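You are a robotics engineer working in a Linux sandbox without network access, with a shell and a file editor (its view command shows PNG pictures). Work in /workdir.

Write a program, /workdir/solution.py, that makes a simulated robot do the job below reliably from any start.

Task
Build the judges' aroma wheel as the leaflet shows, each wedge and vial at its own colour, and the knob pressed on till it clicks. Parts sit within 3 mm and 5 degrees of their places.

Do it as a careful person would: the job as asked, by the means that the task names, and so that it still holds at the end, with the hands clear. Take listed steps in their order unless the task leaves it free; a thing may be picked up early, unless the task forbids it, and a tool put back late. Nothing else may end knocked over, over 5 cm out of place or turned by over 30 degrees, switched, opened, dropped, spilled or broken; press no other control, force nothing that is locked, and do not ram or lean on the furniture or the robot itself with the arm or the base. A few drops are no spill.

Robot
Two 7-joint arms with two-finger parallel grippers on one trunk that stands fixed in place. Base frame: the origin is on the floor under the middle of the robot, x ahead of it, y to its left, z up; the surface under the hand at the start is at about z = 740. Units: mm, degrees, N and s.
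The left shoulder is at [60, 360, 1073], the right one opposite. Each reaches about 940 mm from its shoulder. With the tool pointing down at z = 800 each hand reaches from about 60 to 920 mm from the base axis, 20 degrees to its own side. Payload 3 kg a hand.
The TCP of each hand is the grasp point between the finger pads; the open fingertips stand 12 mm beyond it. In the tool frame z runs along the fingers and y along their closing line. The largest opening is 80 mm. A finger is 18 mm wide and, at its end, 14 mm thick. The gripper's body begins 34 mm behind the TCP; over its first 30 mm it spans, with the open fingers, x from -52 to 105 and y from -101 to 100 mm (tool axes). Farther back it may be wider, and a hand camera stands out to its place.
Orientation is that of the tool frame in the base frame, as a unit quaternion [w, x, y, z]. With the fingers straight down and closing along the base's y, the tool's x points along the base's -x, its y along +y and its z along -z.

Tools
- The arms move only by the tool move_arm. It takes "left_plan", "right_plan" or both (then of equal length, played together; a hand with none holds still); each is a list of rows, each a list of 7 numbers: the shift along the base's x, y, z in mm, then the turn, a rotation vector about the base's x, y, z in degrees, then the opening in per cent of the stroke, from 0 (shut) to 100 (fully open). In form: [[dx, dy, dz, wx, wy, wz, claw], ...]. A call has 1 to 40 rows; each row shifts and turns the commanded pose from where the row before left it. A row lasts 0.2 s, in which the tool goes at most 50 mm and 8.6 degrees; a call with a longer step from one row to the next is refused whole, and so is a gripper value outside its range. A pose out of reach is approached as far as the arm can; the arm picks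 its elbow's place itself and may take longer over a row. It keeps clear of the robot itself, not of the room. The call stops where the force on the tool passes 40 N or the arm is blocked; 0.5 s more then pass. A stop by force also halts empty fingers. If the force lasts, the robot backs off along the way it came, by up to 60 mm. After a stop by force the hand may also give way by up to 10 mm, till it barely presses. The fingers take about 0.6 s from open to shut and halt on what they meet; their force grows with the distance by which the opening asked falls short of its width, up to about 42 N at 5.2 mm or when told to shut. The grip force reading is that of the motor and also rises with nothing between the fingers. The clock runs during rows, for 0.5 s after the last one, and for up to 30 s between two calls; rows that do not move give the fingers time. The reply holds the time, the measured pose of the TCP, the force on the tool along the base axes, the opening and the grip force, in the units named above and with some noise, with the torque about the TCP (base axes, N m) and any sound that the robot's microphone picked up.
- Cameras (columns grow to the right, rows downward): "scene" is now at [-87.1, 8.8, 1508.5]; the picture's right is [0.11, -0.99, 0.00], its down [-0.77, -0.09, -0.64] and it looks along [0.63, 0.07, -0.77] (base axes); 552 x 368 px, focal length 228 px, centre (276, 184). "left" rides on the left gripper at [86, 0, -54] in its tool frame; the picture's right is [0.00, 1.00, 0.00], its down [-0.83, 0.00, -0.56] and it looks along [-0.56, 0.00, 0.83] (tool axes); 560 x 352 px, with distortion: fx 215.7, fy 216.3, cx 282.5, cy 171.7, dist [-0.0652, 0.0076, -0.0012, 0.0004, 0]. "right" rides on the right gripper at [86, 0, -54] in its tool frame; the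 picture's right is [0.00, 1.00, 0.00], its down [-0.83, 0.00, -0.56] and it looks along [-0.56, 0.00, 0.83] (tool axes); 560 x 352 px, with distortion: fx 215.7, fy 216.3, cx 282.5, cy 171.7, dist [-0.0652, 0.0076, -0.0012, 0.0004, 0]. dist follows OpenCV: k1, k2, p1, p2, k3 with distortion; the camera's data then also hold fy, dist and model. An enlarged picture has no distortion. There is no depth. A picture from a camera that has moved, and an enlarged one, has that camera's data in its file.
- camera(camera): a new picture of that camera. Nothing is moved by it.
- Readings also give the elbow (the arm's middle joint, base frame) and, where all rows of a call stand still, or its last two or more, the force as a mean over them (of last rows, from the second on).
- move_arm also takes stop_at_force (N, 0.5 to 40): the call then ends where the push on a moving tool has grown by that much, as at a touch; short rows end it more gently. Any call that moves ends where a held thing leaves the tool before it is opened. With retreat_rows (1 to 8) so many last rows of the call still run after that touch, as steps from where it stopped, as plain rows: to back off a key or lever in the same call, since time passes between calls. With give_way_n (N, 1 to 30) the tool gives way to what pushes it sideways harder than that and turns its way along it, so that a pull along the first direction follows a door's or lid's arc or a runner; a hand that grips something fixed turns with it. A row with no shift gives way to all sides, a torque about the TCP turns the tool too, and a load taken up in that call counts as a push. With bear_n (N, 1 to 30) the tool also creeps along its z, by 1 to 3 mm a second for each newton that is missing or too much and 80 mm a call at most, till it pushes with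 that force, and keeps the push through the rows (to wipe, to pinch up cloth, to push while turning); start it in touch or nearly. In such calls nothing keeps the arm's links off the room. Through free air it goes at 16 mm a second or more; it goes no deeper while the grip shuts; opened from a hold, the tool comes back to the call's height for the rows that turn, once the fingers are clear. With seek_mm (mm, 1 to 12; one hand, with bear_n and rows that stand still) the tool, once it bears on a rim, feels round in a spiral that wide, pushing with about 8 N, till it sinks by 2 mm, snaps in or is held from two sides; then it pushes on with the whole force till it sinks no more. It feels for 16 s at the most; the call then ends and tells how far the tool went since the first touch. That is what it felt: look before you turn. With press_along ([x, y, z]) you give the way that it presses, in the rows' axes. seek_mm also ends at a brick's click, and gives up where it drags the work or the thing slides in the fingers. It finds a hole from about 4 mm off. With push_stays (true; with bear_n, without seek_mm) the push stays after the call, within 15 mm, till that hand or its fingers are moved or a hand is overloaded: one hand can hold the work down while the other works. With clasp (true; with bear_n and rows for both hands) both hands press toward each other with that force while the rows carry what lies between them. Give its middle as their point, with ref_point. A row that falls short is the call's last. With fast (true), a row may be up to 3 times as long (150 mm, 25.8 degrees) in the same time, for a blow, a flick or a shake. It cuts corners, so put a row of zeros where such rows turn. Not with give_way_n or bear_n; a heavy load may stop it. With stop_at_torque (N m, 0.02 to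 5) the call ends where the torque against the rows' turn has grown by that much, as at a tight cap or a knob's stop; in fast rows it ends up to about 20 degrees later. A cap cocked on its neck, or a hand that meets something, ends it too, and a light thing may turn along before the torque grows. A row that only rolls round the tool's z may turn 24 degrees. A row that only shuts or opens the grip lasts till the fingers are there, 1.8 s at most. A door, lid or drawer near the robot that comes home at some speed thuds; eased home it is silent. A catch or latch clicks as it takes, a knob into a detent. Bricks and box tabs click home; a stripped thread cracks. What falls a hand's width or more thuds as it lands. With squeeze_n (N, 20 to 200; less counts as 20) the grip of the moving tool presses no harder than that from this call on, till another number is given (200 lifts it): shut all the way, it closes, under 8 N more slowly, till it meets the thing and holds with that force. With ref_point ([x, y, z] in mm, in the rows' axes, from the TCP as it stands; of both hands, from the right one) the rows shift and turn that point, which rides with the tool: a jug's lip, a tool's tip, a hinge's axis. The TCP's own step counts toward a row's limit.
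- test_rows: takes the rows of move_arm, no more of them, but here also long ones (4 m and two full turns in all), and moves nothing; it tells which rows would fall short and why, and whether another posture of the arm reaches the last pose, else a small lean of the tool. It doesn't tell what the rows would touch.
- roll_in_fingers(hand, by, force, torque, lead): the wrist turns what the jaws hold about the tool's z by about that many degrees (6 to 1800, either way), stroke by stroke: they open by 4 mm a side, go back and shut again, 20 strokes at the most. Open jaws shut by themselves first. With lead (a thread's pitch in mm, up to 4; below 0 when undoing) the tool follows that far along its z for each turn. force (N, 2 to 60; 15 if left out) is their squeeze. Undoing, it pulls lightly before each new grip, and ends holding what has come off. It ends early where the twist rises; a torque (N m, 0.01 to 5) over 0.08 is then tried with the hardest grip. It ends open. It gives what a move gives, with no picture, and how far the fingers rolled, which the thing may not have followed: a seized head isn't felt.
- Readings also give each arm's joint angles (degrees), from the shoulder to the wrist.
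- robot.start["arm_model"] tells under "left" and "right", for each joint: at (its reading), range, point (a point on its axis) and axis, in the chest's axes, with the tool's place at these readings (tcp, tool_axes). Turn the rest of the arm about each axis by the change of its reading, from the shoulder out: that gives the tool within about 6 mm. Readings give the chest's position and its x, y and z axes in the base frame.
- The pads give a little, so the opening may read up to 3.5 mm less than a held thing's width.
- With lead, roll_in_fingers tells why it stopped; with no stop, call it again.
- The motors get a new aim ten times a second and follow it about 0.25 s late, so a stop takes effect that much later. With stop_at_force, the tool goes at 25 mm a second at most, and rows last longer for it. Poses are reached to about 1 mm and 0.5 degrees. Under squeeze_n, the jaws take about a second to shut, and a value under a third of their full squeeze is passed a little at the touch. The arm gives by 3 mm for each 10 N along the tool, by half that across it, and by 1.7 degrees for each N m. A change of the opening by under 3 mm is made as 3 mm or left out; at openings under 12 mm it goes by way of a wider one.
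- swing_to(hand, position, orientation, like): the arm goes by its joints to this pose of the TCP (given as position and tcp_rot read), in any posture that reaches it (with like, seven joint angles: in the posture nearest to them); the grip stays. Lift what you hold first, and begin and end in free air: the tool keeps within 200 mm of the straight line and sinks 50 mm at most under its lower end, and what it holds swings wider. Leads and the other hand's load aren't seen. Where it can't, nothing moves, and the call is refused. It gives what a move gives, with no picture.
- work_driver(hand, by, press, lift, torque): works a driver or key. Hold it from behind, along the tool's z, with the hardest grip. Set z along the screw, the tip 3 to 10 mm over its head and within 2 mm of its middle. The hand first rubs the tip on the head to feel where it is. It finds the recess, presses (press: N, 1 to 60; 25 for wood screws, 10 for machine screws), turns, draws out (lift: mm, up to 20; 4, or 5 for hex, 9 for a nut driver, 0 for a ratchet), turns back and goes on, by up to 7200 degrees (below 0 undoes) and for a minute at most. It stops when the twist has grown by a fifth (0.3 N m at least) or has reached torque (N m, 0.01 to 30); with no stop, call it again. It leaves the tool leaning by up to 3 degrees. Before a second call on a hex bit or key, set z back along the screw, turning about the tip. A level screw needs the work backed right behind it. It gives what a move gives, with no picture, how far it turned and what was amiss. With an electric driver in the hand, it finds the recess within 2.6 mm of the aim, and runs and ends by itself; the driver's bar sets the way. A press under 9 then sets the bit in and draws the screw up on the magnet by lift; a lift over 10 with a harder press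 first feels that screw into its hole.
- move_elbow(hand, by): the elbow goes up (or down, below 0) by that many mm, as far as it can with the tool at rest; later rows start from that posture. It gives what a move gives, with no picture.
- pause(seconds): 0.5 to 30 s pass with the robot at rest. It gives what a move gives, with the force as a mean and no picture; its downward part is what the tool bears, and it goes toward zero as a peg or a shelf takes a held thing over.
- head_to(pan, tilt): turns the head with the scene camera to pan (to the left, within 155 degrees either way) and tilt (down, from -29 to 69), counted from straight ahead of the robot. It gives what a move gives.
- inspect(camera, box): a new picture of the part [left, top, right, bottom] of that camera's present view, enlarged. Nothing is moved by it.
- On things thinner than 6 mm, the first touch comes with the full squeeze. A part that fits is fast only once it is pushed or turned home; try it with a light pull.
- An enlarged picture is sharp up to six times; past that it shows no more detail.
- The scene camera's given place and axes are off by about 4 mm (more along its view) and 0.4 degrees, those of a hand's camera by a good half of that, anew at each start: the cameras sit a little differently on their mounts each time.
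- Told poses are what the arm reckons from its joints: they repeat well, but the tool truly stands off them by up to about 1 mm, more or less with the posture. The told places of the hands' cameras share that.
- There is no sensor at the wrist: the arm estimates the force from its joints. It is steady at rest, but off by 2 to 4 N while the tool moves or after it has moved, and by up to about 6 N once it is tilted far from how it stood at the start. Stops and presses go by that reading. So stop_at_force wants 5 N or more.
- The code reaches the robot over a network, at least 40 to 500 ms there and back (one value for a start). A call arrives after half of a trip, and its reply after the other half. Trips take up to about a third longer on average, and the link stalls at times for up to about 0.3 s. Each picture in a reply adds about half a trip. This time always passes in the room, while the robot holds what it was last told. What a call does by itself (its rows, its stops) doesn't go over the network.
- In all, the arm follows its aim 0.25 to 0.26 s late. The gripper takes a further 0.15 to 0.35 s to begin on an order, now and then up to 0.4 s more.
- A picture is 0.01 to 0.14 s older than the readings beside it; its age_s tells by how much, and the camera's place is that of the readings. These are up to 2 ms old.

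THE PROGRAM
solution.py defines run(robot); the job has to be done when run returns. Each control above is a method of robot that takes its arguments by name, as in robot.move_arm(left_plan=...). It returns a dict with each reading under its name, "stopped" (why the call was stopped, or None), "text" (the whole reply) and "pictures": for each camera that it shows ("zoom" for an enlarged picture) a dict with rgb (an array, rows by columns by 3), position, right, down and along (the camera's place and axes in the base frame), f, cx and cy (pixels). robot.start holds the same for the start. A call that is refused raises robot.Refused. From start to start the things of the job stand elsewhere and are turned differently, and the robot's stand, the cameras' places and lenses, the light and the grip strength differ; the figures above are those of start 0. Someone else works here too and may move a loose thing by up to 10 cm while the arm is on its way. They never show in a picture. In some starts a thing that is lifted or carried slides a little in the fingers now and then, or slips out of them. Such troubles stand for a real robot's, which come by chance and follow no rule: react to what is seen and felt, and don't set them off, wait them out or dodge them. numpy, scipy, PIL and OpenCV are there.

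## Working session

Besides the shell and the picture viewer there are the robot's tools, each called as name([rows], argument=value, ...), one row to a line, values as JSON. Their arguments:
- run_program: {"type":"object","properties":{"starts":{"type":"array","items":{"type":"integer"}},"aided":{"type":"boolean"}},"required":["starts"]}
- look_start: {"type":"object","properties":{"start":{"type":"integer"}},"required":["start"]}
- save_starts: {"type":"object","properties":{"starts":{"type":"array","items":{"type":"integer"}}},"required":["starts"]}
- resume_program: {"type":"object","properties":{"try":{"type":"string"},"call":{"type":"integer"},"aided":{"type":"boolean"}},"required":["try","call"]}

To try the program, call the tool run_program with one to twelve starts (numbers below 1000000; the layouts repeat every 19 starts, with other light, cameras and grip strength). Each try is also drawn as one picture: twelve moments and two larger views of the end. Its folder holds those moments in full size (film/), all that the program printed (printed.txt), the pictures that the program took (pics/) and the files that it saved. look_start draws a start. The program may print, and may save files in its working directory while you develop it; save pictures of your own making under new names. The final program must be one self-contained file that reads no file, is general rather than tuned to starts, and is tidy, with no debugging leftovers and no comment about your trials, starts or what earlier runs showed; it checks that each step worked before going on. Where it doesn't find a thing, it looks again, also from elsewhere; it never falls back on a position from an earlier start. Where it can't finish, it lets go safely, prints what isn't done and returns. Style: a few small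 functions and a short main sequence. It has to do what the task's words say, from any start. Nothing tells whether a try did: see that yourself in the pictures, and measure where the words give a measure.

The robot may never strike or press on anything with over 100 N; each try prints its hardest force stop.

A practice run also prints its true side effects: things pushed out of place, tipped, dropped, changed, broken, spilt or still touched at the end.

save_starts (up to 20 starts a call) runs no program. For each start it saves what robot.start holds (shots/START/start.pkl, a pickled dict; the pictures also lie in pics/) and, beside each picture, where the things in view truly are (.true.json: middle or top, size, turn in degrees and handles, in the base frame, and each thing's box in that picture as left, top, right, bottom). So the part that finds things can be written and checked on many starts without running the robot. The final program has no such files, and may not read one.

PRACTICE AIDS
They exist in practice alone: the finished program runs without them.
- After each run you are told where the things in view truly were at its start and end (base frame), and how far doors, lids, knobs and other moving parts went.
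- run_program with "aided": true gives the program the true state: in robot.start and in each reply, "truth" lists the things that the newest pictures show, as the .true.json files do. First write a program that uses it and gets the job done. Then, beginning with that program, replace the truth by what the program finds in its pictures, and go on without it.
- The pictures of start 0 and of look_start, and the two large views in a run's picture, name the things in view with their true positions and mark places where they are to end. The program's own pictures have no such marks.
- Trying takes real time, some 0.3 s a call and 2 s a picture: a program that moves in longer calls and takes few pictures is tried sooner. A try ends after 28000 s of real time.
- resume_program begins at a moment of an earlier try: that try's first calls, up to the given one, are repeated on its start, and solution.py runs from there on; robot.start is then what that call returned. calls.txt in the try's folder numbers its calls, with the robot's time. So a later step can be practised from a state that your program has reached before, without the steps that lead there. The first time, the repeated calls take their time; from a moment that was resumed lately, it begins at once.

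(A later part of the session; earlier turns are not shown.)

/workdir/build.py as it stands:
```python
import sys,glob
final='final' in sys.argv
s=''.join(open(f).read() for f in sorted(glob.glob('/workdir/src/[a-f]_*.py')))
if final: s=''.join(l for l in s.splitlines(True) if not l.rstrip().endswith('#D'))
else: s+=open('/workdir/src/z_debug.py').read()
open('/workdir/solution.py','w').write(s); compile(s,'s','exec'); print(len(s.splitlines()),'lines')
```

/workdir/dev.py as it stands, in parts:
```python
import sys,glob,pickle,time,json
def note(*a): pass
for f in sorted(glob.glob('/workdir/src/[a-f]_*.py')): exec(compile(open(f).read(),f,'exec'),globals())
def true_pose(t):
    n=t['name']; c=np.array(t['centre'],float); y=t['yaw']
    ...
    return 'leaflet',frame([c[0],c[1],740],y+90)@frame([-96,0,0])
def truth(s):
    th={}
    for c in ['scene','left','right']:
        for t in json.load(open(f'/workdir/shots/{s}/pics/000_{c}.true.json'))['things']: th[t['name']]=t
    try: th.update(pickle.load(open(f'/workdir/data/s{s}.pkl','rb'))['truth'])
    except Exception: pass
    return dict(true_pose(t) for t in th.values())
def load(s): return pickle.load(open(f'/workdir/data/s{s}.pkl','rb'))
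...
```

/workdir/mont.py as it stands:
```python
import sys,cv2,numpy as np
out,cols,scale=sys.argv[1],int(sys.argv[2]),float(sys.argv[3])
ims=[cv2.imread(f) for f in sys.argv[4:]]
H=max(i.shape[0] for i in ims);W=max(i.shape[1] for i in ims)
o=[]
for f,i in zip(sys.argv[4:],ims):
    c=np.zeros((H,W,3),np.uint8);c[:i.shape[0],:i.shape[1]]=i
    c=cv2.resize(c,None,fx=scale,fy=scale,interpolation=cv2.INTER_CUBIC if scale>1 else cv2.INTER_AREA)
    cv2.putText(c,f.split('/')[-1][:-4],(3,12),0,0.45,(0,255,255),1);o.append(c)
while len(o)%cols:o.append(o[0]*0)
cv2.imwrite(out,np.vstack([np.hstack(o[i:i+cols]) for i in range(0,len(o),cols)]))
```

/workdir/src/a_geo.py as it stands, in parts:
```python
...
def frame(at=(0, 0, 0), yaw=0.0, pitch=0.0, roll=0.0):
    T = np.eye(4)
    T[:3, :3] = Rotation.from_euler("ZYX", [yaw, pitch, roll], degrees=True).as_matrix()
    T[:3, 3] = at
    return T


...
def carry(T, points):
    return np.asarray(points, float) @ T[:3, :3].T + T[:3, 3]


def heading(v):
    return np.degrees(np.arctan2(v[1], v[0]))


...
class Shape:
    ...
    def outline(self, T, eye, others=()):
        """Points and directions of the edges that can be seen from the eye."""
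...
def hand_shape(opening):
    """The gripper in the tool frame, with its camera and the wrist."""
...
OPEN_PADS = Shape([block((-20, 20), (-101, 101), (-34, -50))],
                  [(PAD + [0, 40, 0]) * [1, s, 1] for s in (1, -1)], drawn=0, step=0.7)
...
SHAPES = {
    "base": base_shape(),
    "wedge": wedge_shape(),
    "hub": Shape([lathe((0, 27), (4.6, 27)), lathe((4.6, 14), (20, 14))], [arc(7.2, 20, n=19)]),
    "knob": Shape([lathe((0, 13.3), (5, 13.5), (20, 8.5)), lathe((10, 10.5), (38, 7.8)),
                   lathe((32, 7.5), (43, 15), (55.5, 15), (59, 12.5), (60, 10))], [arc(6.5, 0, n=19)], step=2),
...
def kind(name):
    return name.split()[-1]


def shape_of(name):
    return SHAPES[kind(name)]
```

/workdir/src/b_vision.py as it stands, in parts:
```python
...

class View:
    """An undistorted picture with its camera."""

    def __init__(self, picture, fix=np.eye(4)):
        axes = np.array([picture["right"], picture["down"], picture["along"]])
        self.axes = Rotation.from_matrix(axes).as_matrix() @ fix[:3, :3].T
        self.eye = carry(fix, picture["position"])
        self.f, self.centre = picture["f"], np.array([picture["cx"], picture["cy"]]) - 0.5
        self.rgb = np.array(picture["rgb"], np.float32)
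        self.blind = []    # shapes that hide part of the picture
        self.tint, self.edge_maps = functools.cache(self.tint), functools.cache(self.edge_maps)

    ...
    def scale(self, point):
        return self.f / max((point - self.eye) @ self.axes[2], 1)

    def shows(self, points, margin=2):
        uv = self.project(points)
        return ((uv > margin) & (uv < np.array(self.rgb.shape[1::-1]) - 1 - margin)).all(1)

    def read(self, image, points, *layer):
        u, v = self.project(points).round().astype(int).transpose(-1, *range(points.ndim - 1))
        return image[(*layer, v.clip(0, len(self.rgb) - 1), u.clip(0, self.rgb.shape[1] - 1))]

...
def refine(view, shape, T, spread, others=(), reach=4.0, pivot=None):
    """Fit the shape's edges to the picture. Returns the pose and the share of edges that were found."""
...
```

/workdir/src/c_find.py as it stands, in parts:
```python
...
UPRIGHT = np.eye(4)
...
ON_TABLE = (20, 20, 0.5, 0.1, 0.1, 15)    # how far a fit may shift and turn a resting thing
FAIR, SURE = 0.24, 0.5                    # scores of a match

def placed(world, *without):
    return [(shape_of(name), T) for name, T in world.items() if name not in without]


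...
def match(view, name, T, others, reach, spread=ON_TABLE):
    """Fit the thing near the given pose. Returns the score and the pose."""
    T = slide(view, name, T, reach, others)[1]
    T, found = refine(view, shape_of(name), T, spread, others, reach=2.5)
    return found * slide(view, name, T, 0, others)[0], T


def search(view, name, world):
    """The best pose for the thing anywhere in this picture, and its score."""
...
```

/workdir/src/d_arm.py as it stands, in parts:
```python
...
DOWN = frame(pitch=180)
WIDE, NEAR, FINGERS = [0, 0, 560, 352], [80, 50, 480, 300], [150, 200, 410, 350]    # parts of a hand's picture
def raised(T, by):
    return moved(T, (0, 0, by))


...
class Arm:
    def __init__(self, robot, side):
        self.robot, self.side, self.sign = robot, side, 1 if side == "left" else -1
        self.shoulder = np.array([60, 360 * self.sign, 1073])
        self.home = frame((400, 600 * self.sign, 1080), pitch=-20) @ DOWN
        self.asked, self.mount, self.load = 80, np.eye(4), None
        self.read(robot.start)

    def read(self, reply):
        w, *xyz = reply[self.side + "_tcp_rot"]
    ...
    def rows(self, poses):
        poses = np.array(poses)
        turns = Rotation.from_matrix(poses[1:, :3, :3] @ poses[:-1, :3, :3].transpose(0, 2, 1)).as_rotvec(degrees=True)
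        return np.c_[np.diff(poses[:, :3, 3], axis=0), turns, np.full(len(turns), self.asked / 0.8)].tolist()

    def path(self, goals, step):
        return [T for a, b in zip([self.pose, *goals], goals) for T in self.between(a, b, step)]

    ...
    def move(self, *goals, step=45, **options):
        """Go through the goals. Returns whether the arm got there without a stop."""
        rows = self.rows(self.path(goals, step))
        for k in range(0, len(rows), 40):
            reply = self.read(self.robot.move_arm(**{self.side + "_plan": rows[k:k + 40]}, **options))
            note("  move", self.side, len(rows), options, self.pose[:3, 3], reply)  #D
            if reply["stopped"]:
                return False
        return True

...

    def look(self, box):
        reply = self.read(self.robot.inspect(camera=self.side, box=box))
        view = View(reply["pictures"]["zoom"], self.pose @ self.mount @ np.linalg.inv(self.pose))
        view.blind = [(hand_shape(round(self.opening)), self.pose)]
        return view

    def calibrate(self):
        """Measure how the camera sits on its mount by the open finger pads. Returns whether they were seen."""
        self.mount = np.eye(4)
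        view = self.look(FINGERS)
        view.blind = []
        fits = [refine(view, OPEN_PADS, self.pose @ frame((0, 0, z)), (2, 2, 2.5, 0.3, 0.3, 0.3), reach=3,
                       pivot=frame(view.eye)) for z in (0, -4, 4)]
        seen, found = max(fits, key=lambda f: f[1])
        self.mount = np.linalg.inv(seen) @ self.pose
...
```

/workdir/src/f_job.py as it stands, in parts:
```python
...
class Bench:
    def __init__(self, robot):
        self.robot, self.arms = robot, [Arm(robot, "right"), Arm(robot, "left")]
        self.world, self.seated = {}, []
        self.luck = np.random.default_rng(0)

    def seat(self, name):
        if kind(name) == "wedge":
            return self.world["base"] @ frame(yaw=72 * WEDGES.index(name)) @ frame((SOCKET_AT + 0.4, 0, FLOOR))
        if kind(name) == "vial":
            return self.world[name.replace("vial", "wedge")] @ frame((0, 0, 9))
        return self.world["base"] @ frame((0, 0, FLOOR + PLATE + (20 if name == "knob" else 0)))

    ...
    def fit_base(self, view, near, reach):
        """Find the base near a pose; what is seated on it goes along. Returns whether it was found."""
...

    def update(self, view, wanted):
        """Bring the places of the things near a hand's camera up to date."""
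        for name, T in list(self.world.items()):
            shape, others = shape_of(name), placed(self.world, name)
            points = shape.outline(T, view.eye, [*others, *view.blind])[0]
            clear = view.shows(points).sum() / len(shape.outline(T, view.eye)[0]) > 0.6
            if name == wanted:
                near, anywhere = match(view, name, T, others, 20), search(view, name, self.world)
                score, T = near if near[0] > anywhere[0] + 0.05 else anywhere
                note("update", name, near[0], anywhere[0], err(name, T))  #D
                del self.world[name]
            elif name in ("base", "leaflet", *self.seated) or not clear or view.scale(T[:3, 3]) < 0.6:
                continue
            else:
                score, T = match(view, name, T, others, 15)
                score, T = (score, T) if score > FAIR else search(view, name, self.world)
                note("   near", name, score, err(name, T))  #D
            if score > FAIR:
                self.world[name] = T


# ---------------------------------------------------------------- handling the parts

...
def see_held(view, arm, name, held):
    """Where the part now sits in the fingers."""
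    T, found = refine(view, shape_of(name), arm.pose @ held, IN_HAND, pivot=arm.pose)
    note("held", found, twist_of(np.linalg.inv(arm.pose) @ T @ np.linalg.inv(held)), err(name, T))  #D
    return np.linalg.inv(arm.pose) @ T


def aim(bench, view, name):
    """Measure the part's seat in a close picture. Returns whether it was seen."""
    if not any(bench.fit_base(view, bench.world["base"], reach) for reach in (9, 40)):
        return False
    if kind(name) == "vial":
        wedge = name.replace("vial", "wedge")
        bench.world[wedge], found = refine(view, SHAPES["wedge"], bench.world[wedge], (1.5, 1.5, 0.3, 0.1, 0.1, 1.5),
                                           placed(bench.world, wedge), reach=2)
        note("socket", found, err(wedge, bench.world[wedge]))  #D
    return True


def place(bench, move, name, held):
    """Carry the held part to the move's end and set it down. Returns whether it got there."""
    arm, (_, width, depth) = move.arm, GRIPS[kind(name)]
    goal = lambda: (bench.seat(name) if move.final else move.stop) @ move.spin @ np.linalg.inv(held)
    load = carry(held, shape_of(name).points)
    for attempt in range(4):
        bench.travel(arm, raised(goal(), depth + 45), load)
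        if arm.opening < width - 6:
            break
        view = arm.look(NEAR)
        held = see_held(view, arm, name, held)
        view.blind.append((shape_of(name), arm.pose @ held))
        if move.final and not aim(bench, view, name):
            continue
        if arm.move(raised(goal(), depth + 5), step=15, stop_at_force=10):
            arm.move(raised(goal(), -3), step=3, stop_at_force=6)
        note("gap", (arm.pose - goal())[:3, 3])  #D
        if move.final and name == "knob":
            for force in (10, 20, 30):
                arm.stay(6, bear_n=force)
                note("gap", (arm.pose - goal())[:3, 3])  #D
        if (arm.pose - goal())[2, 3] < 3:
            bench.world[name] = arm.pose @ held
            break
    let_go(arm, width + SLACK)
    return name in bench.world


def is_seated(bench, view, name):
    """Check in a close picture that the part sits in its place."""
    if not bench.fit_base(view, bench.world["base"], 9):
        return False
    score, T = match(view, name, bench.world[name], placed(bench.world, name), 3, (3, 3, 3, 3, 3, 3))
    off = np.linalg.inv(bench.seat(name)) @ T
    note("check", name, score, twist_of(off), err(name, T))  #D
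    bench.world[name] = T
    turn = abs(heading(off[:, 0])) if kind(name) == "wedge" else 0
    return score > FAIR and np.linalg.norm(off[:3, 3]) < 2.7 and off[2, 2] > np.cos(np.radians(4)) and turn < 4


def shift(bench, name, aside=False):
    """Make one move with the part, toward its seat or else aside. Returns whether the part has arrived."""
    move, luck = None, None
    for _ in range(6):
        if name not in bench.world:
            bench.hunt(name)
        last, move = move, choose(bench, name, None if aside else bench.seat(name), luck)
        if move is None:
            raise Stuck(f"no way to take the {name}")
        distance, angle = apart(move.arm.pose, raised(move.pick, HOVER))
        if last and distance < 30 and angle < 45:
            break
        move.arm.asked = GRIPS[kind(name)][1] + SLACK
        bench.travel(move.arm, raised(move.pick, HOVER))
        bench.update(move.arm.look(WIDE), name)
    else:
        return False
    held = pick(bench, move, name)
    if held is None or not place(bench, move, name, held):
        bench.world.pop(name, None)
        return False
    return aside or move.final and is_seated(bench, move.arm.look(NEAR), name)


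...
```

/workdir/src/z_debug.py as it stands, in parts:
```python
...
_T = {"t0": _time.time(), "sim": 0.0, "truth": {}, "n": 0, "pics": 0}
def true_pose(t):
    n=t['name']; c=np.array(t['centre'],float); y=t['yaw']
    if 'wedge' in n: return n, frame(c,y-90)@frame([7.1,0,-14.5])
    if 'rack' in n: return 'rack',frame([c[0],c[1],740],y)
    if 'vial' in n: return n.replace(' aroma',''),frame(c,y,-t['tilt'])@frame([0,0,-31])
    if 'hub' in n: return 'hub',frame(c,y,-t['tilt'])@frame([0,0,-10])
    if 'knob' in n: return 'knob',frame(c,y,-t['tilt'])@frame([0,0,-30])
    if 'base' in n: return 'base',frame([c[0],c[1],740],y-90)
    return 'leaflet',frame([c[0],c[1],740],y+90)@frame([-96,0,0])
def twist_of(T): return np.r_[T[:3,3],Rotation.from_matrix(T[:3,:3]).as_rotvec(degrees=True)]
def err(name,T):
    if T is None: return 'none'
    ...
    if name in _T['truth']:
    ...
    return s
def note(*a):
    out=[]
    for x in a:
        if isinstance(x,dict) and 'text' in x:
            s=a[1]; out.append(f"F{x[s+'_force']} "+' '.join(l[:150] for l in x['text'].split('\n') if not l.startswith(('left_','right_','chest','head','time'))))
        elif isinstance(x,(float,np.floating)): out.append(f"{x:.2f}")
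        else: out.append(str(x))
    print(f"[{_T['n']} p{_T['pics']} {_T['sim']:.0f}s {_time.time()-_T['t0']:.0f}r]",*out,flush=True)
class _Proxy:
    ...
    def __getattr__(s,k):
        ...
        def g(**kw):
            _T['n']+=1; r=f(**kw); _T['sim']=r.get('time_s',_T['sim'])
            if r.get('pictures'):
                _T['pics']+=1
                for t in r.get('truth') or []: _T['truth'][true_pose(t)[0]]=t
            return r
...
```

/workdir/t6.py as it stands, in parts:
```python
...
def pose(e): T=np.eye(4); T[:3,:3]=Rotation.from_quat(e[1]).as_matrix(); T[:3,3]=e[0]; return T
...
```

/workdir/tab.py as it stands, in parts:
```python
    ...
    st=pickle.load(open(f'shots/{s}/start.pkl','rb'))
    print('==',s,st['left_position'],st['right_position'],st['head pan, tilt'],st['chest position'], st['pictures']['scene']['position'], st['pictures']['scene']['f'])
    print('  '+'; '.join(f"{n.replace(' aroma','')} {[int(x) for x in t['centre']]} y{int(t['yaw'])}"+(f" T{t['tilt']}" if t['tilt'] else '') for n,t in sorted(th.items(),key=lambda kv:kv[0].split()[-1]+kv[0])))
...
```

```bash
cd /workdir && python - <<'E'
import pickle
st=pickle.load(open('shots/3/start.pkl','rb')); print({k:v for k,v in st['pictures']['left'].items() if k!='rgb'},st['left_tcp_rot'],st['left_position'])
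s=open('src/b_vision.py').read()
s=s.replace('''class View:''','''def camera_pose(picture):
    T = frame(picture["position"])
    T[:3, :3] = Rotation.from_matrix(np.c_[picture["right"], picture["down"], picture["along"]]).as_matrix()
    return T


class View:''').replace('''        axes = np.array([picture["right"], picture["down"], picture["along"]])
        self.axes = Rotation.from_matrix(axes).as_matrix() @ fix[:3, :3].T
        self.eye = carry(fix, picture["position"])
''','''        T = fix @ camera_pose(picture)
        self.axes, self.eye = T[:3, :3].T, T[:3, 3]
''')
open('src/b_vision.py','w').write(s)
s=open('src/d_arm.py').read()
s=s.replace('''        self.read(robot.start)
''','''        self.read(robot.start)
        self.from_camera = np.linalg.inv(camera_pose(robot.start["pictures"][side])) @ self.pose
''').replace('''        reply = self.read(self.robot.inspect(camera=self.side, box=box))
        view = View(reply["pictures"]["zoom"], self''','''        picture = self.robot.inspect(camera=self.side, box=box)["pictures"]["zoom"]
        self.pose = camera_pose(picture) @ self.from_camera
        view = View(picture, self''').replace("self.asked, self.mount, self.load = 80, np.eye(4), None","self.asked, self.mount = 80, np.eye(4)")
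open('src/d_arm.py','w').write(s)
s=open('src/z_debug.py').read()
s=s.replace("('left_','right_','chest'","('left_','right_','left joints','right joints','chest'")
open('src/z_debug.py','w').write(s)
E
python build.py
```

```text
{'position': array([ 426.9,  268.6, 1131.3]), 'right': array([-3.e-04,  1.e+00,  0.e+00]), 'down': array([8.266e-01, 2.000e-04, 5.628e-01]), 'along': array([ 5.628e-01,  2.000e-04, -8.266e-01]), 'f': 215.7, 'cx': 282.5, 'cy': 171.7, 'fy': 216.3, 'dist': array([-0.0652,  0.0076, -0.0012,  0.0004,  0.    ]), 'model': 'radial', 'age_s': 0.039} [0.0, 0.0, 1.0, 0.0] [511.5, 268.1, 1076.1]
883 lines
```

run_program(starts=[0], aided=true)

```text
start 0: the program ran to its end; ended at 127 s after 67 calls; force stops 0; side effects: none; picture: runs/011_start0/film.png
truly, at the start (base frame, mm): purple wedge middle [698.0, 350.0, 754.0], turned 172.0 degrees; purple aroma vial middle [447.0, -266.0, 771.0], turned 141.0 degrees; red wedge middle [711.0, -215.0, 754.0], turned 169.0 degrees; red aroma vial middle [594.0, -168.0, 771.0], turned -119.0 degrees; yellow wedge middle [487.0, 197.0, 754.0], turned -73.0 degrees; yellow aroma vial middle [369.0, -379.0, 771.0], turned 128.0 degrees; green wedge middle [368.0, 404.0, 754.0], turned 27.0 degrees; green aroma vial middle [613.0, -317.0, 771.0], turned -135.0 degrees; brown wedge middle [647.0, 207.0, 754.0], turned -119.0 degrees; brown aroma vial middle [607.0, -248.0, 771.0], turned -43.0 degrees; brass hub middle [694.0, -340.0, 750.0], turned -102.0 degrees; centre knob middle [716.0, -549.0, 754.0], turned 95.0 degrees; vial rack middle [545.0, -290.0, 751.0], turned -90.0 degrees; aroma wheel base middle [610.0, 0.0, 769.0], turned -90.0 degrees; leaflet middle [905.0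, -75.0, 873.0], turned -94.0 degrees
truly, at the end (base frame, mm): purple wedge middle [554.0, 0.0, 768.0], turned -90.0 degrees; purple aroma vial middle [447.0, -266.0, 771.0], turned 141.0 degrees; red wedge middle [593.0, -53.0, 768.0], turned -18.0 degrees; red aroma vial middle [594.0, -168.0, 771.0], turned -119.0 degrees; yellow wedge middle [487.0, 197.0, 754.0], turned -73.0 degrees; yellow aroma vial middle [369.0, -379.0, 771.0], turned 128.0 degrees; green wedge middle [368.0, 404.0, 754.0], turned 27.0 degrees; green aroma vial middle [613.0, -317.0, 771.0], turned -135.0 degrees; brown wedge middle [647.0, 207.0, 754.0], turned -119.0 degrees; brown aroma vial middle [607.0, -248.0, 771.0], turned -43.0 degrees; brass hub middle [694.0, -340.0, 750.0], turned -102.0 degrees; centre knob middle [716.0, -549.0, 754.0], turned 95.0 degrees
 6.5 -4.2  0.5] tilt0 yaw-0.7
[47 p17 82s 115r] find brown wedge 0.57 at [648.2 205.5 740. ] up1.00 h151 ERR [ 7.4 -5.   0.5] tilt0 yaw-0.0
[47 p17 82s 116r] find rack 0.68 at [ 552.3 -295.5  740. ] up1.00 h90 ERR [ 7.3 -5.5  0. ] tilt0
[47 p17 82s 116r] find brown vial 0.61 at [ 614.5 -253.6  740. ] up1.00 h-1 ERR [ 7.5 -5.6 -0. ] tilt0
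[47 p17 82s 116r] find green vial 0.58 at [ 621.8 -323.6  740. ] up1.00 h1 ERR [ 8.8 -6.6  0. ] tilt0
[47 p17 82s 116r] find yellow vial 0.55 at [ 374.5 -384.6  740. ] up1.00 h1 ERR [ 5.5 -5.6 -0. ] tilt0
[47 p17 82s 116r] find red vial 0.57 at [ 601.6 -172.6  740. ] up1.00 h1 ERR [ 7.6 -4.6 -0. ] tilt0
[47 p17 82s 117r] find purple vial 0.58 at [ 453.6 -270.8  740. ] up1.00 h0 ERR [ 6.6 -4.8 -0. ] tilt0
[47 p17 82s 117r] find hub 0.43 at [ 704.1 -347.4  740. ] up1.00 h-1 ERR [10.1 -7.4 -0. ] tilt0
[47 p17 82s 118r] find knob 0.37 at [ 724.4 -529.4  753.4] up0.03 h-86 ERR [ 10.4 -10.3   0.3] tilt88
[48 p17 92s 125r]   move right 11 {} [ 419.7 -149.5  960.8] F[0.1, 1.4, 1.1] 
[49 p18 92s 126r] find red wedge 0.00 none
[50 p18 94s 129r]   move right 7 {} [ 419.4 -420.3  959.7] F[0.6, 1.3, 0.3] 
[51 p19 94s 130r] find red wedge 0.00 none
[52 p19 97s 133r]   move right 5 {} [ 401.  -598.8 1079.8] F[-1.4, 0.6, -1.7] 
[53 p19 100s 136r]   move left 11 {} [420.1 150.6 958.7] F[-0.2, 1.3, -0.3] 
[54 p20 100s 137r] find red wedge 0.00 none
[55 p20 103s 140r]   move left 7 {} [421.6 419.7 959.8] F[-0.3, -0.3, 0.1] 
[56 p21 103s 142r] find red wedge 0.00 none
[57 p21 106s 144r]   move left 5 {} [ 399.   600.3 1080.4] F[-0.8, -0.2, -0.8] 
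[58 p21 110s 148r]   move right 12 {} [ 619.3 -152.   960.6] F[2.1, 0.7, 0.0] 
[59 p22 110s 149r] find red wedge 0.00 none
[60 p22 113s 152r]   move right 6 {} [ 619.9 -417.3  959.7] F[-0.3, 2.3, 0.3] 
[61 p23 113s 153r] find red wedge 0.00 none
[62 p23 116s 157r]   move right 7 {} [ 399.2 -602.  1080. ] F[-0.7, 1.8, 0.5] 
[63 p23 120s 161r]   move left 12 {} [619.8 151.9 961. ] F[-1.7, -0.7, 0.5] 
[64 p24 120s 162r] find red wedge 0.13 at [572.1 -78.7 740. ] up1.00 h-122 ERR [-17.2 -19.6 -13.5] tilt0 yaw-13.7
[65 p24 123s 165r]   move left 6 {} [620.8 417.1 959. ] F[-1.0, 0.5, -0.1] 
[66 p25 123s 167r] find red wedge 0.00 none
Stopped: the red wedge is not to be found. Not done: red wedge, yellow wedge, green wedge, brown wedge, hub, knob, brown vial, green vial, yellow vial, red vial, purple vial.
[67 p25 126s 170r]   move left 7 {} [ 401.4  600.8 1079.9] F[-1.2, 0.6, -0.7] 
[67 p25 126s 170r] end
```

```bash
cd /workdir; head -100 runs/011_start0/printed.txt | grep -v " find " | cut -c1-220; ls runs/011_start0/pics | head -30
```

```text
[1 p0 3s 3r]   move right 11 {} [ 398.8 -600.3 1080.2] F[1.3, 2.8, -0.8] 
[2 p0 5s 5r]   move left 8 {} [ 399.4  600.1 1080.2] F[-2.2, -0.2, -0.5] 
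[3 p1 5s 8r] mount right [-1.2 -1.3 -2.2] 0.96
[4 p2 5s 10r] mount left [-0.2  1.3  1.5] 0.96
[7 p4 7s 15r] base 0 0.95 at [618.   -4.1 740.1] up1.00 h180
[9 p6 7s 23r] plan purple wedge left cost 1.13 tip 0 to [554.6  -4.  754.1] 1.00
[11 p6 20s 30r]   move left 15 {} [706.  351.4 851. ] F[-0.4, -0.1, 1.0] 
[12 p7 20s 31r] update purple wedge 0.56 0.56 at [699.  355.4 740. ] up1.00 h82 ERR [ 0.  -1.6  0.5] tilt0 yaw0.2
[12 p7 20s 31r]    near brown wedge 0.44 at [639.5 206.9 740. ] up1.00 h151 ERR [-1.3 -3.5  0.5] tilt0 yaw0.4
[12 p7 20s 32r] plan purple wedge left cost 0.79 tip 0 to [554.6  -4.  754.1] 1.00
[14 p7 22s 34r]   move left 1 {} [699.3 356.9 850.1] F[0.0, -0.6, -0.4] 
[15 p7 26s 37r]   move left 9 {'stop_at_force': 12} [699.1 355.6 767. ] F[-1.1, -0.1, -0.1] 
[16 p7 28s 39r]   stay left 0 {} [699.1 355.4 767. ] 33.00 F[-1.1, -0.4, 0.5] 
[17 p7 33s 44r]   move left 18 {} [555.1  -3.6 832.8] F[-0.7, 0.3, -1.3] 
[18 p8 33s 45r] held 0.81 [ 2.   0.2 -0.2  0.7 -0.3 -0.2] at [553.3  -3.7 806.6] up1.00 h-180 ERR [ 0.3 -0.5  0.1] tilt0 yaw0.1
[18 p8 33s 45r] base 0 0.78 at [611.   -0.8 740.9] up1.00 h180 ERR [ 1.  -0.8  0.9] tilt0 yaw-0.2
[19 p8 36s 47r]   move left 3 {'stop_at_force': 10} [549.7  -1.  792.8] F[-1.1, -0.7, 0.1] 
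[20 p8 38s 50r]   move left 5 {'stop_at_force': 6} [549.5  -1.  781.6] F[-1.5, 0.8, -0.5] stopped in row 5 (left hand): the force on the tool changed by as much as was asked; the commanded pose now lies on the row's line
[20 p8 38s 50r] gap [ 0.  0. -0.]
[21 p8 39s 51r]   stay left 48 {} [549.5  -1.  781.6] 47.90 F[-1.2, 0.4, -0.4] 
[22 p8 41s 51r]   move left 4 {} [549.2  -0.6 866.2] F[-2.0, -0.2, -0.5] 
[23 p9 41s 52r] base 0 0.95 at [610.9  -0.9 741.1] up1.00 h180 ERR [ 0.9 -0.9  1.1] tilt0 yaw-0.1
[23 p9 41s 52r] check purple wedge 0.42 [ 0.  -0.3 -1.6  0.1 -0.4 -0.4] at [547.5  -0.4 753.4] up1.00 h180 ERR [ 0.6 -0.5 -0.1] tilt0 yaw-0.5
[23 p9 41s 53r] plan red wedge right cost 1.01 tip 0 to [591.2 -61.1 755.1] 1.00
[24 p9 46s 56r]   move left 15 {} [ 400.2  600.2 1079.6] F[-0.6, 0.2, -0.2] 
[26 p9 50s 58r]   move right 13 {} [ 720.4 -212.8  849.9] F[0.1, 1.9, -0.9] 
[27 p10 50s 59r] update red wedge 0.53 0.53 at [ 711.5 -207.4  740. ] up1.00 h79 ERR [-0.8  0.6  0.5] tilt0 yaw-0.1
[27 p10 50s 59r]    near brown vial 0.44 at [ 606.3 -247.9  740.2] up1.00 h-7 ERR [-0.7  0.1  0.2] tilt0
[27 p10 50s 60r]    near green vial 0.59 at [ 612.5 -317.1  740.2] up1.00 h-3 ERR [-0.5 -0.1  0.2] tilt0
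[27 p10 50s 60r]    near hub 0.48 at [ 694.2 -340.7  739.9] up1.00 h0 ERR [ 0.2 -0.7 -0.1] tilt0
[27 p10 50s 60r]    near knob 0.47 at [ 712.6 -521.7  753.4] up0.03 h-85 ERR [-0.7 -2.6  0.3] tilt88
[27 p10 50s 61r] plan red wedge right cost 0.97 tip 0 to [591.2 -61.1 755.1] 1.00
[29 p10 53s 64r]   move right 1 {} [ 712.5 -207.7  850.9] F[0.8, 1.5, -0.9] 
[30 p10 57s 67r]   move right 9 {'stop_at_force': 12} [ 711.  -207.2  766.2] F[1.3, 0.4, 0.2] 
[31 p10 59s 70r]   stay right 0 {} [ 710.9 -207.   766.3] 33.00 F[1.5, 0.2, 0.0] 
[32 p10 65s 82r]   move right 28 {} [591.2 -62.3 833.5] F[-0.5, -0.2, -0.2] 
[33 p11 65s 84r] held 0.88 [-0.2 -0.  -0.2  0.5  0.4  0.2] at [590.9 -59.1 807.6] up1.00 h-108 ERR [-0.   2.6  0.1] tilt0 yaw-0.4
[33 p11 65s 84r] base 0 0.96 at [610.    2.9 741.1] up1.00 h180 ERR [-0.   2.9  1.1] tilt0 yaw-0.1
[34 p11 68s 88r]   move right 3 {'stop_at_force': 10} [591.1 -60.8 792.8] F[0.7, 0.4, -0.5] 
[35 p11 70s 91r]   move right 5 {'stop_at_force': 6} [591.8 -58.9 783.8] F[-0.2, 0.0, 1.4] stopped in row 5 (right hand): the force on the tool changed by as much as was asked; the commanded pose now lies on the row's li
[35 p11 70s 91r] gap [ 0.8 -0.9  2.6]
[36 p11 71s 93r]   stay right 48 {} [591.8 -58.9 783.8] 47.90 F[0.0, 1.0, 1.0] 
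[37 p11 73s 94r]   move right 4 {} [591.1 -59.3 868.2] F[0.2, 0.3, -1.1] 
[38 p12 73s 96r] base 0 0.99 at [610.    3.  740.9] up1.00 h180 ERR [-0.   3.   0.9] tilt0 yaw-0.2
[38 p12 73s 96r] check red wedge 0.31 [ 3.2  2.9  3.4 -2.5  1.6  0. ] at [591.9 -61.1 758.3] up1.00 h-108 ERR [ 1.6 -2.   5. ] tilt0 yaw-0.2
[38 p12 73s 97r] plan red wedge right cost 1.69 tip 0 to [590.1 -57.2 754.9] 1.00
[40 p12 76s 99r]   move right 4 {} [593.3 -63.7 869.8] F[1.3, 1.0, 0.5] 
[41 p13 76s 101r] update red wedge 0.17 0.06 at [595.5 -74.1 758.3] up1.00 h-107 ERR [  5.1 -14.9   5. ] tilt0 yaw1.0
[42 p13 80s 105r]   move right 15 {} [ 399.6 -603.2 1079. ] F[0.8, 1.9, -0.5] 
[45 p15 82s 111r] base 0 0.94 at [618.6  -4.2 740.1] up1.00 h180 ERR [ 8.6 -4.2  0.1] tilt0 yaw-0.1
[48 p17 92s 125r]   move right 11 {} [ 419.7 -149.5  960.8] F[0.1, 1.4, 1.1] 
[50 p18 94s 129r]   move right 7 {} [ 419.4 -420.3  959.7] F[0.6, 1.3, 0.3] 
[52 p19 97s 133r]   move right 5 {} [ 401.  -598.8 1079.8] F[-1.4, 0.6, -1.7] 
[53 p19 100s 136r]   move left 11 {} [420.1 150.6 958.7] F[-0.2, 1.3, -0.3] 
[55 p20 103s 140r]   move left 7 {} [421.6 419.7 959.8] F[-0.3, -0.3, 0.1] 
[57 p21 106s 144r]   move left 5 {} [ 399.   600.3 1080.4] F[-0.8, -0.2, -0.8] 
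[58 p21 110s 148r]   move right 12 {} [ 619.3 -152.   960.6] F[2.1, 0.7, 0.0] 
[60 p22 113s 152r]   move right 6 {} [ 619.9 -417.3  959.7] F[-0.3, 2.3, 0.3] 
[62 p23 116s 157r]   move right 7 {} [ 399.2 -602.  1080. ] F[-0.7, 1.8, 0.5] 
[63 p23 120s 161r]   move left 12 {} [619.8 151.9 961. ] F[-1.7, -0.7, 0.5] 
[65 p24 123s 165r]   move left 6 {} [620.8 417.1 959. ] F[-1.0, 0.5, -0.1] 
Stopped: the red wedge is not to be found. Not done: red wedge, yellow wedge, green wedge, brown wedge, hub, knob, brown vial, green vial, yellow vial, red vial, purple vial.
[67 p25 126s 170r]   move left 7 {} [ 401.4  600.8 1079.9] F[-1.2, 0.6, -0.7] 
[67 p25 126s 170r] end
000_left.json
000_left.png
000_right.json
000_right.png
000_scene.json
000_scene.png
004_zoom.json
004_zoom.png
005_zoom.json
005_zoom.png
007_scene.json
007_scene.png
008_zoom.json
008_zoom.png
009_zoom.json
009_zoom.png
010_zoom.json
010_zoom.png
014_zoom.json
014_zoom.png
022_zoom.json
022_zoom.png
028_zoom.json
028_zoom.png
034_zoom.json
034_zoom.png
043_zoom.json
043_zoom.png
049_zoom.json
049_zoom.png
```

```bash
cd /workdir && cat > t10.py <<'E'
from dev import *
import os
d='runs/011_start0/pics/'
st=pickle.load(open('shots/0/start.pkl','rb'))
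class R: start=st
A={s:Arm(R,s) for s in ('left','right')}
for f in sorted(glob.glob(d+'*_zoom.json'))[:14]:
    p=json.load(open(f)); 
    if p['position'][2]>1400: continue
    T=camera_pose(p)
    print(os.path.basename(f),[ (T@a.from_camera)[:3,3] for a in A.values()],heading((T@DOWN)[:,2]),p['age_s'])
print(A['right'].from_camera)
E
python t10.py; cat runs/011_start0/calls.txt | sed -n 28,42p
```

```text
004_zoom.json [array([ 399.7 , -598.95, 1080.11]), array([ 399.58, -600.65, 1080.5 ])] -179.7796345910698 0.033
005_zoom.json [array([ 399.72,  600.15, 1080.78]), array([ 399.59,  598.45, 1081.18])] 179.90803624336462 0.05
014_zoom.json [array([705.76, 350.89, 851.19]), array([704.15, 351.41, 851.61])] 71.81549757915103 0.033
022_zoom.json [array([555.08,  -3.75, 833.39]), array([554.79,  -5.42, 833.81])] 169.60303684599677 0.032
028_zoom.json [array([548.85,  -0.78, 866.35]), array([548.55,  -2.45, 866.75])] 170.1533281616467 0.028
034_zoom.json [array([ 720.82, -211.47,  850.11]), array([ 719.95, -212.92,  850.53])] 148.6150503079959 0.034
043_zoom.json [array([590.29, -61.14, 833.31]), array([591.33, -59.79, 833.72])] -37.794852131267575 0.035
049_zoom.json [array([589.79, -57.92, 868.15]), array([590.82, -56.57, 868.56])] -37.03432579459071 0.053
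052_zoom.json [array([592.59, -62.87, 869.13]), array([594.17, -62.25, 869.52])] -66.91977607001337 0.046
[[-0.    1.    0.   -1.12]
 [-0.83 -0.   -0.56 40.74]
 [-0.56 -0.    0.83 93.44]
 [ 0.    0.    0.    1.  ]]
28 52.1 s test_rows
29 53.1 s move_arm
30 57.2 s move_arm
31 58.9 s move_arm
32 65.3 s move_arm
33 65.5 s inspect
34 68.0 s move_arm
35 69.8 s move_arm
36 71.2 s move_arm
37 72.7 s move_arm
38 72.8 s inspect
39 74.2 s test_rows
40 75.7 s move_arm
41 75.9 s inspect
42 80.3 s move_arm
```

```bash
cd /workdir && cat > t10.py <<'E'
from dev import *
log=pickle.load(open('runs/009_start0/log.pkl','rb'))
for k,v in log.items():
    T=np.eye(4); T[:3,:3]=Rotation.from_quat(v['q']).as_matrix(); T[:3,3]=v['p']
    C=np.linalg.inv(T)@camera_pose(v['pic'])
    print(k,round(heading((T@DOWN)[:,0])),C[:3,3],Rotation.from_matrix(C[:3,:3]).as_euler('xyz',degrees=True))
E
python t10.py
```

```text
fingers 0 [ 85.89   0.99 -54.47] [-34.07   0.07  90.06]
fingersA 0 [ 85.89   0.79 -54.47] [-34.06   0.11  90.07]
fingersB 0 [ 85.89   0.79 -54.47] [-34.06   0.11  90.07]
wedge 7 [ 85.61   1.43 -55.19] [-34.2   -0.02  90.06]
wedge hover -180 [ 85.29  -1.32 -54.94] [-34.21   0.05  90.16]
wedge near 180 [ 85.23  -1.68 -54.42] [-34.38   0.1   90.07]
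wedge set -180 [ 85.08  -1.21 -54.95] [-34.23   0.02  90.11]
vial 0 [ 85.53   1.62 -55.5 ] [-34.29   0.02  90.06]
vial hover 30 [ 85.51   1.42 -53.99] [-34.04   0.04  90.15]
vial set 30 [ 84.99   1.03 -55.01] [-34.08   0.03  90.11]
hub 20 [ 85.49   1.32 -54.33] [-34.18  -0.01  90.08]
knob 94 [ 84.5    0.08 -54.25] [-34.13  -0.03  89.99]
```

```bash
cd /workdir && python mont.py /tmp/m.png 2 1.4 runs/011_start0/pics/{022,028,043,049}_zoom.png
```

```text
(no output)
```

View /tmp/m.png

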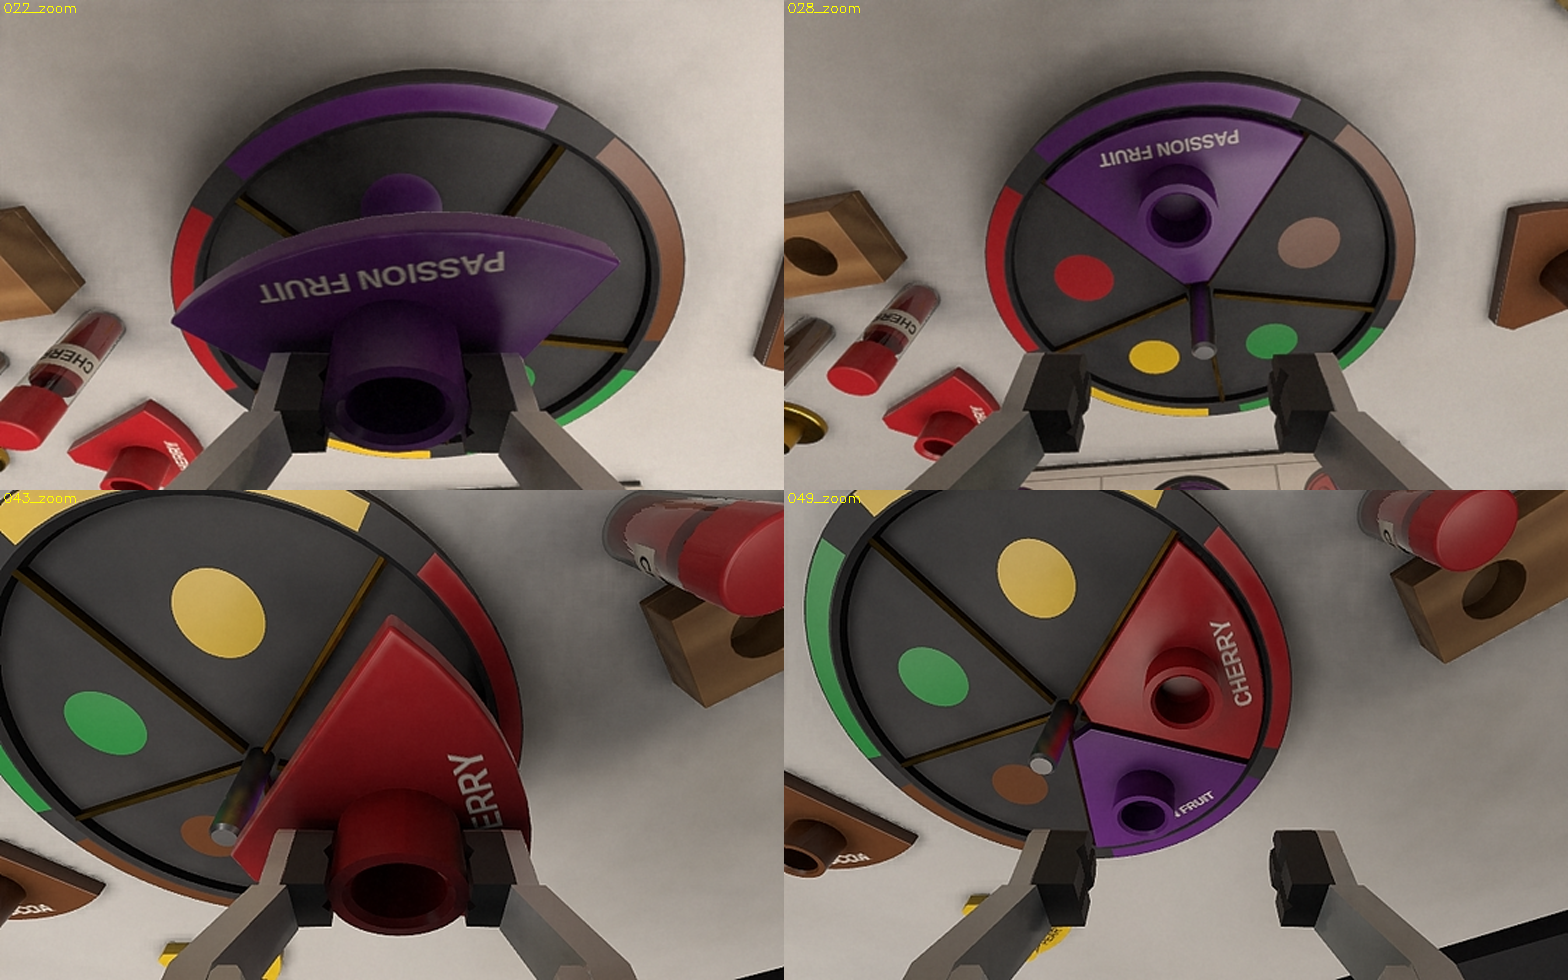

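```bash
cd /workdir && df -h . | tail -1 && python - <<'E'
s=open('src/b_vision.py').read()
s=s.replace('''def camera_pose(picture):
    T = frame(picture["position"])
    T[:3, :3] = Rotation.from_matrix(np.c_[picture["right"], picture["down"], picture["along"]]).as_matrix()
    return T


''','').replace('''    def __init__(self, picture, fix=np.eye(4)):
        T = fix @ camera_pose(picture)
        self.axes, self.eye = T[:3, :3].T, T[:3, 3]
''','''    def __init__(self, picture, pose=None, blind=()):
        self.pose = frame(picture["position"]) if pose is None else pose
        if pose is None:
            self.pose[:3, :3] = Rotation.from_matrix(np.c_[picture["right"], picture["down"], picture["along"]]).as_matrix()
        self.axes, self.eye = self.pose[:3, :3].T, self.pose[:3, 3]
''').replace("self.blind = []  ","self.blind = list(blind)  ")
open('src/b_vision.py','w').write(s)
s=open('src/d_arm.py').read()
s=s.replace('''        self.from_camera = np.linalg.inv(camera_pose(robot.start["pictures"][side])) @ self.pose
''','').replace("self.asked, self.mount = 80, np.eye(4)","self.asked, self.camera = 80, None")
a=s.index("    def look(")
s=s[:a]+'''    def look(self, box):
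        picture = self.robot.inspect(camera=self.side, box=box)["pictures"]["zoom"]
        return View(picture, self.pose @ self.camera, [(hand_shape(round(self.opening)), self.pose)])

    def calibrate(self):
        """Measure how the camera sits on the hand by the open finger pads. Returns whether they were seen."""
        view = View(self.robot.inspect(camera=self.side, box=FINGERS)["pictures"]["zoom"])
        fits = [refine(view, OPEN_PADS, raised(self.pose, z), (2, 2, 2.5, 0.3, 0.3, 0.3), reach=3, pivot=view.pose)
                for z in (0, -4, 4)]
        seen, found = max(fits, key=lambda f: f[1])
        self.camera = np.linalg.inv(seen) @ view.pose
        note("camera", self.side, self.camera[:3, 3], found)  #D
        return found > 0.75
'''
s=s.replace("rows = self.rows(self.path(goals, step))","rows = self.rows(self.path(goals, step) + [goals[-1]])")
open('src/d_arm.py','w').write(s)

s=open('src/f_job.py').read()
a=s.index("    def update("); b=s.index("# ---------------------------------------------------------------- handling")
s=s[:a]+'''    def hiding(self, name):
        """What may hide parts of a thing: the others, and the base up to its rim."""
        return [*placed(self.world, name), (SHAPES["base"], raised(self.world["base"], 7.5))]

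    def on_base(self, T):
        return np.linalg.norm((T - self.world["base"])[:2, 3]) < 115

    def update(self, view, wanted):
        """Bring the places of the things near a hand's camera up to date."""
        snap("update", self, view, wanted)  #D
        if self.on_base(self.world[wanted]):
            self.fit_base(view, self.world["base"], 9)
        for name, T in list(self.world.items()):
            shape, others = shape_of(name), self.hiding(name)
            points = shape.outline(T, view.eye, [*others, *view.blind])[0]
            clear = view.shows(points).sum() / len(shape.outline(T, view.eye)[0]) > 0.6
            if name == wanted:
                fits = [search(view, name, self.world), match(view, name, T, others, 20)]
                if self.on_base(T):
                    fits += [match(view, name, near, others, 0, ANY_WAY) for near in (T, self.seat(name))]
                score, T = max(fits, key=lambda f: f[0])
                note("update", name, np.array([f[0] for f in fits]) * 100, err(name, T))  #D
                del self.world[name]
            elif name in ("base", "leaflet", *self.seated) or not clear or view.scale(T[:3, 3]) < 0.6:
                continue
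            else:
                score, T = match(view, name, T, others, 15)
                score, T = (score, T) if score > FAIR else search(view, name, self.world)
                note("   near", name, score, err(name, T))  #D
            if score > FAIR:
                self.world[name] = T

    def sits(self, name):
        """Whether the part was last seen in its place."""
        off = np.linalg.inv(self.seat(name)) @ self.world.get(name, UPRIGHT)
        note("sits", name, twist_of(off)) if self.on_base(self.world.get(name, UPRIGHT)) else 0  #D
        turn = abs(heading(off[:, 0])) if kind(name) == "wedge" else 0
        return np.linalg.norm(off[:3, 3]) < 2.7 and off[2, 2] > np.cos(np.radians(4)) and turn < 4


'''+s[b:]
a=s.index("def is_seated("); b=s.index("def shift(")
s=s[:a]+s[b:]
s=s.replace('''        bench.update(move.arm.look(WIDE), name)
    else:''','''        bench.update(move.arm.look(WIDE), name)
        if not aside and bench.sits(name):
            return True
    else:''').replace('''    return aside or move.final and is_seated(bench, move.arm.look(NEAR), name)
''','''    if move.final:
        bench.update(move.arm.look(NEAR), name)
    return aside or bench.sits(name)
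''').replace("placed(bench.world, wedge), reach=2)","bench.hiding(wedge), reach=2)")
s=s.replace('''        held = see_held(view, arm, name, held)
''','''        snap("place", bench, view, name, arm.pose, held, move.final)  #D
        held = see_held(view, arm, name, held)
''')
open('src/f_job.py','w').write(s)
s=open('src/c_find.py').read()
s=s.replace("FAIR, SURE","ANY_WAY = (3, 3, 3, 3, 3, 3)\nFAIR, SURE")
open('src/c_find.py','w').write(s)
s=open('src/z_debug.py').read()
s+='''def snap(tag,bench,view,*args):
    d=dict(tag=tag,n=_T['n'],world=dict(bench.world),seated=list(bench.seated),png=cv2.imencode('.png',view.rgb.astype(np.uint8))[1],f=view.f,c=view.centre,pose=view.pose,args=args,truth=dict(_T['truth']),
           hand=[(round(a.opening),a.pose) for a in bench.arms if view.blind and a.pose is view.blind[0][1]])
    with open('snaps.pkl','ab') as f: _pickle.dump(d,f)
'''
open('src/z_debug.py','w').write(s)
s=open('dev.py').read()
s=s.replace("def note(*a): pass\n","def note(*a): pass\ndef snap(*a): pass\n")
a=s.index("def true_pose"); b=s.index("def truth")
s=s[:a]+'''_dbg=open('/workdir/src/z_debug.py').read(); exec(_dbg[:_dbg.index('class _Proxy')],globals())
def snaps(run):
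    with open(f'/workdir/runs/{run}/snaps.pkl','rb') as f:
        while True:
            try: d=pickle.load(f)
            except EOFError: return
            yield d
def restore(d):
    v=View(dict(rgb=cv2.imdecode(d['png'],1),f=d['f'],cx=d['c'][0]+.5,cy=d['c'][1]+.5),d['pose'],[(hand_shape(o),T) for o,T in d['hand']])
    b=Bench.__new__(Bench); b.world=dict(d['world']); b.seated=list(d['seated']); _T['truth']=d['truth']; _T['n']=d['n']
    return b,v
'''+s[b:]
open('dev.py','w').write(s)
E
python build.py
```

```text
/dev/vda        252G  1.8G   80G   3% /
890 lines
```

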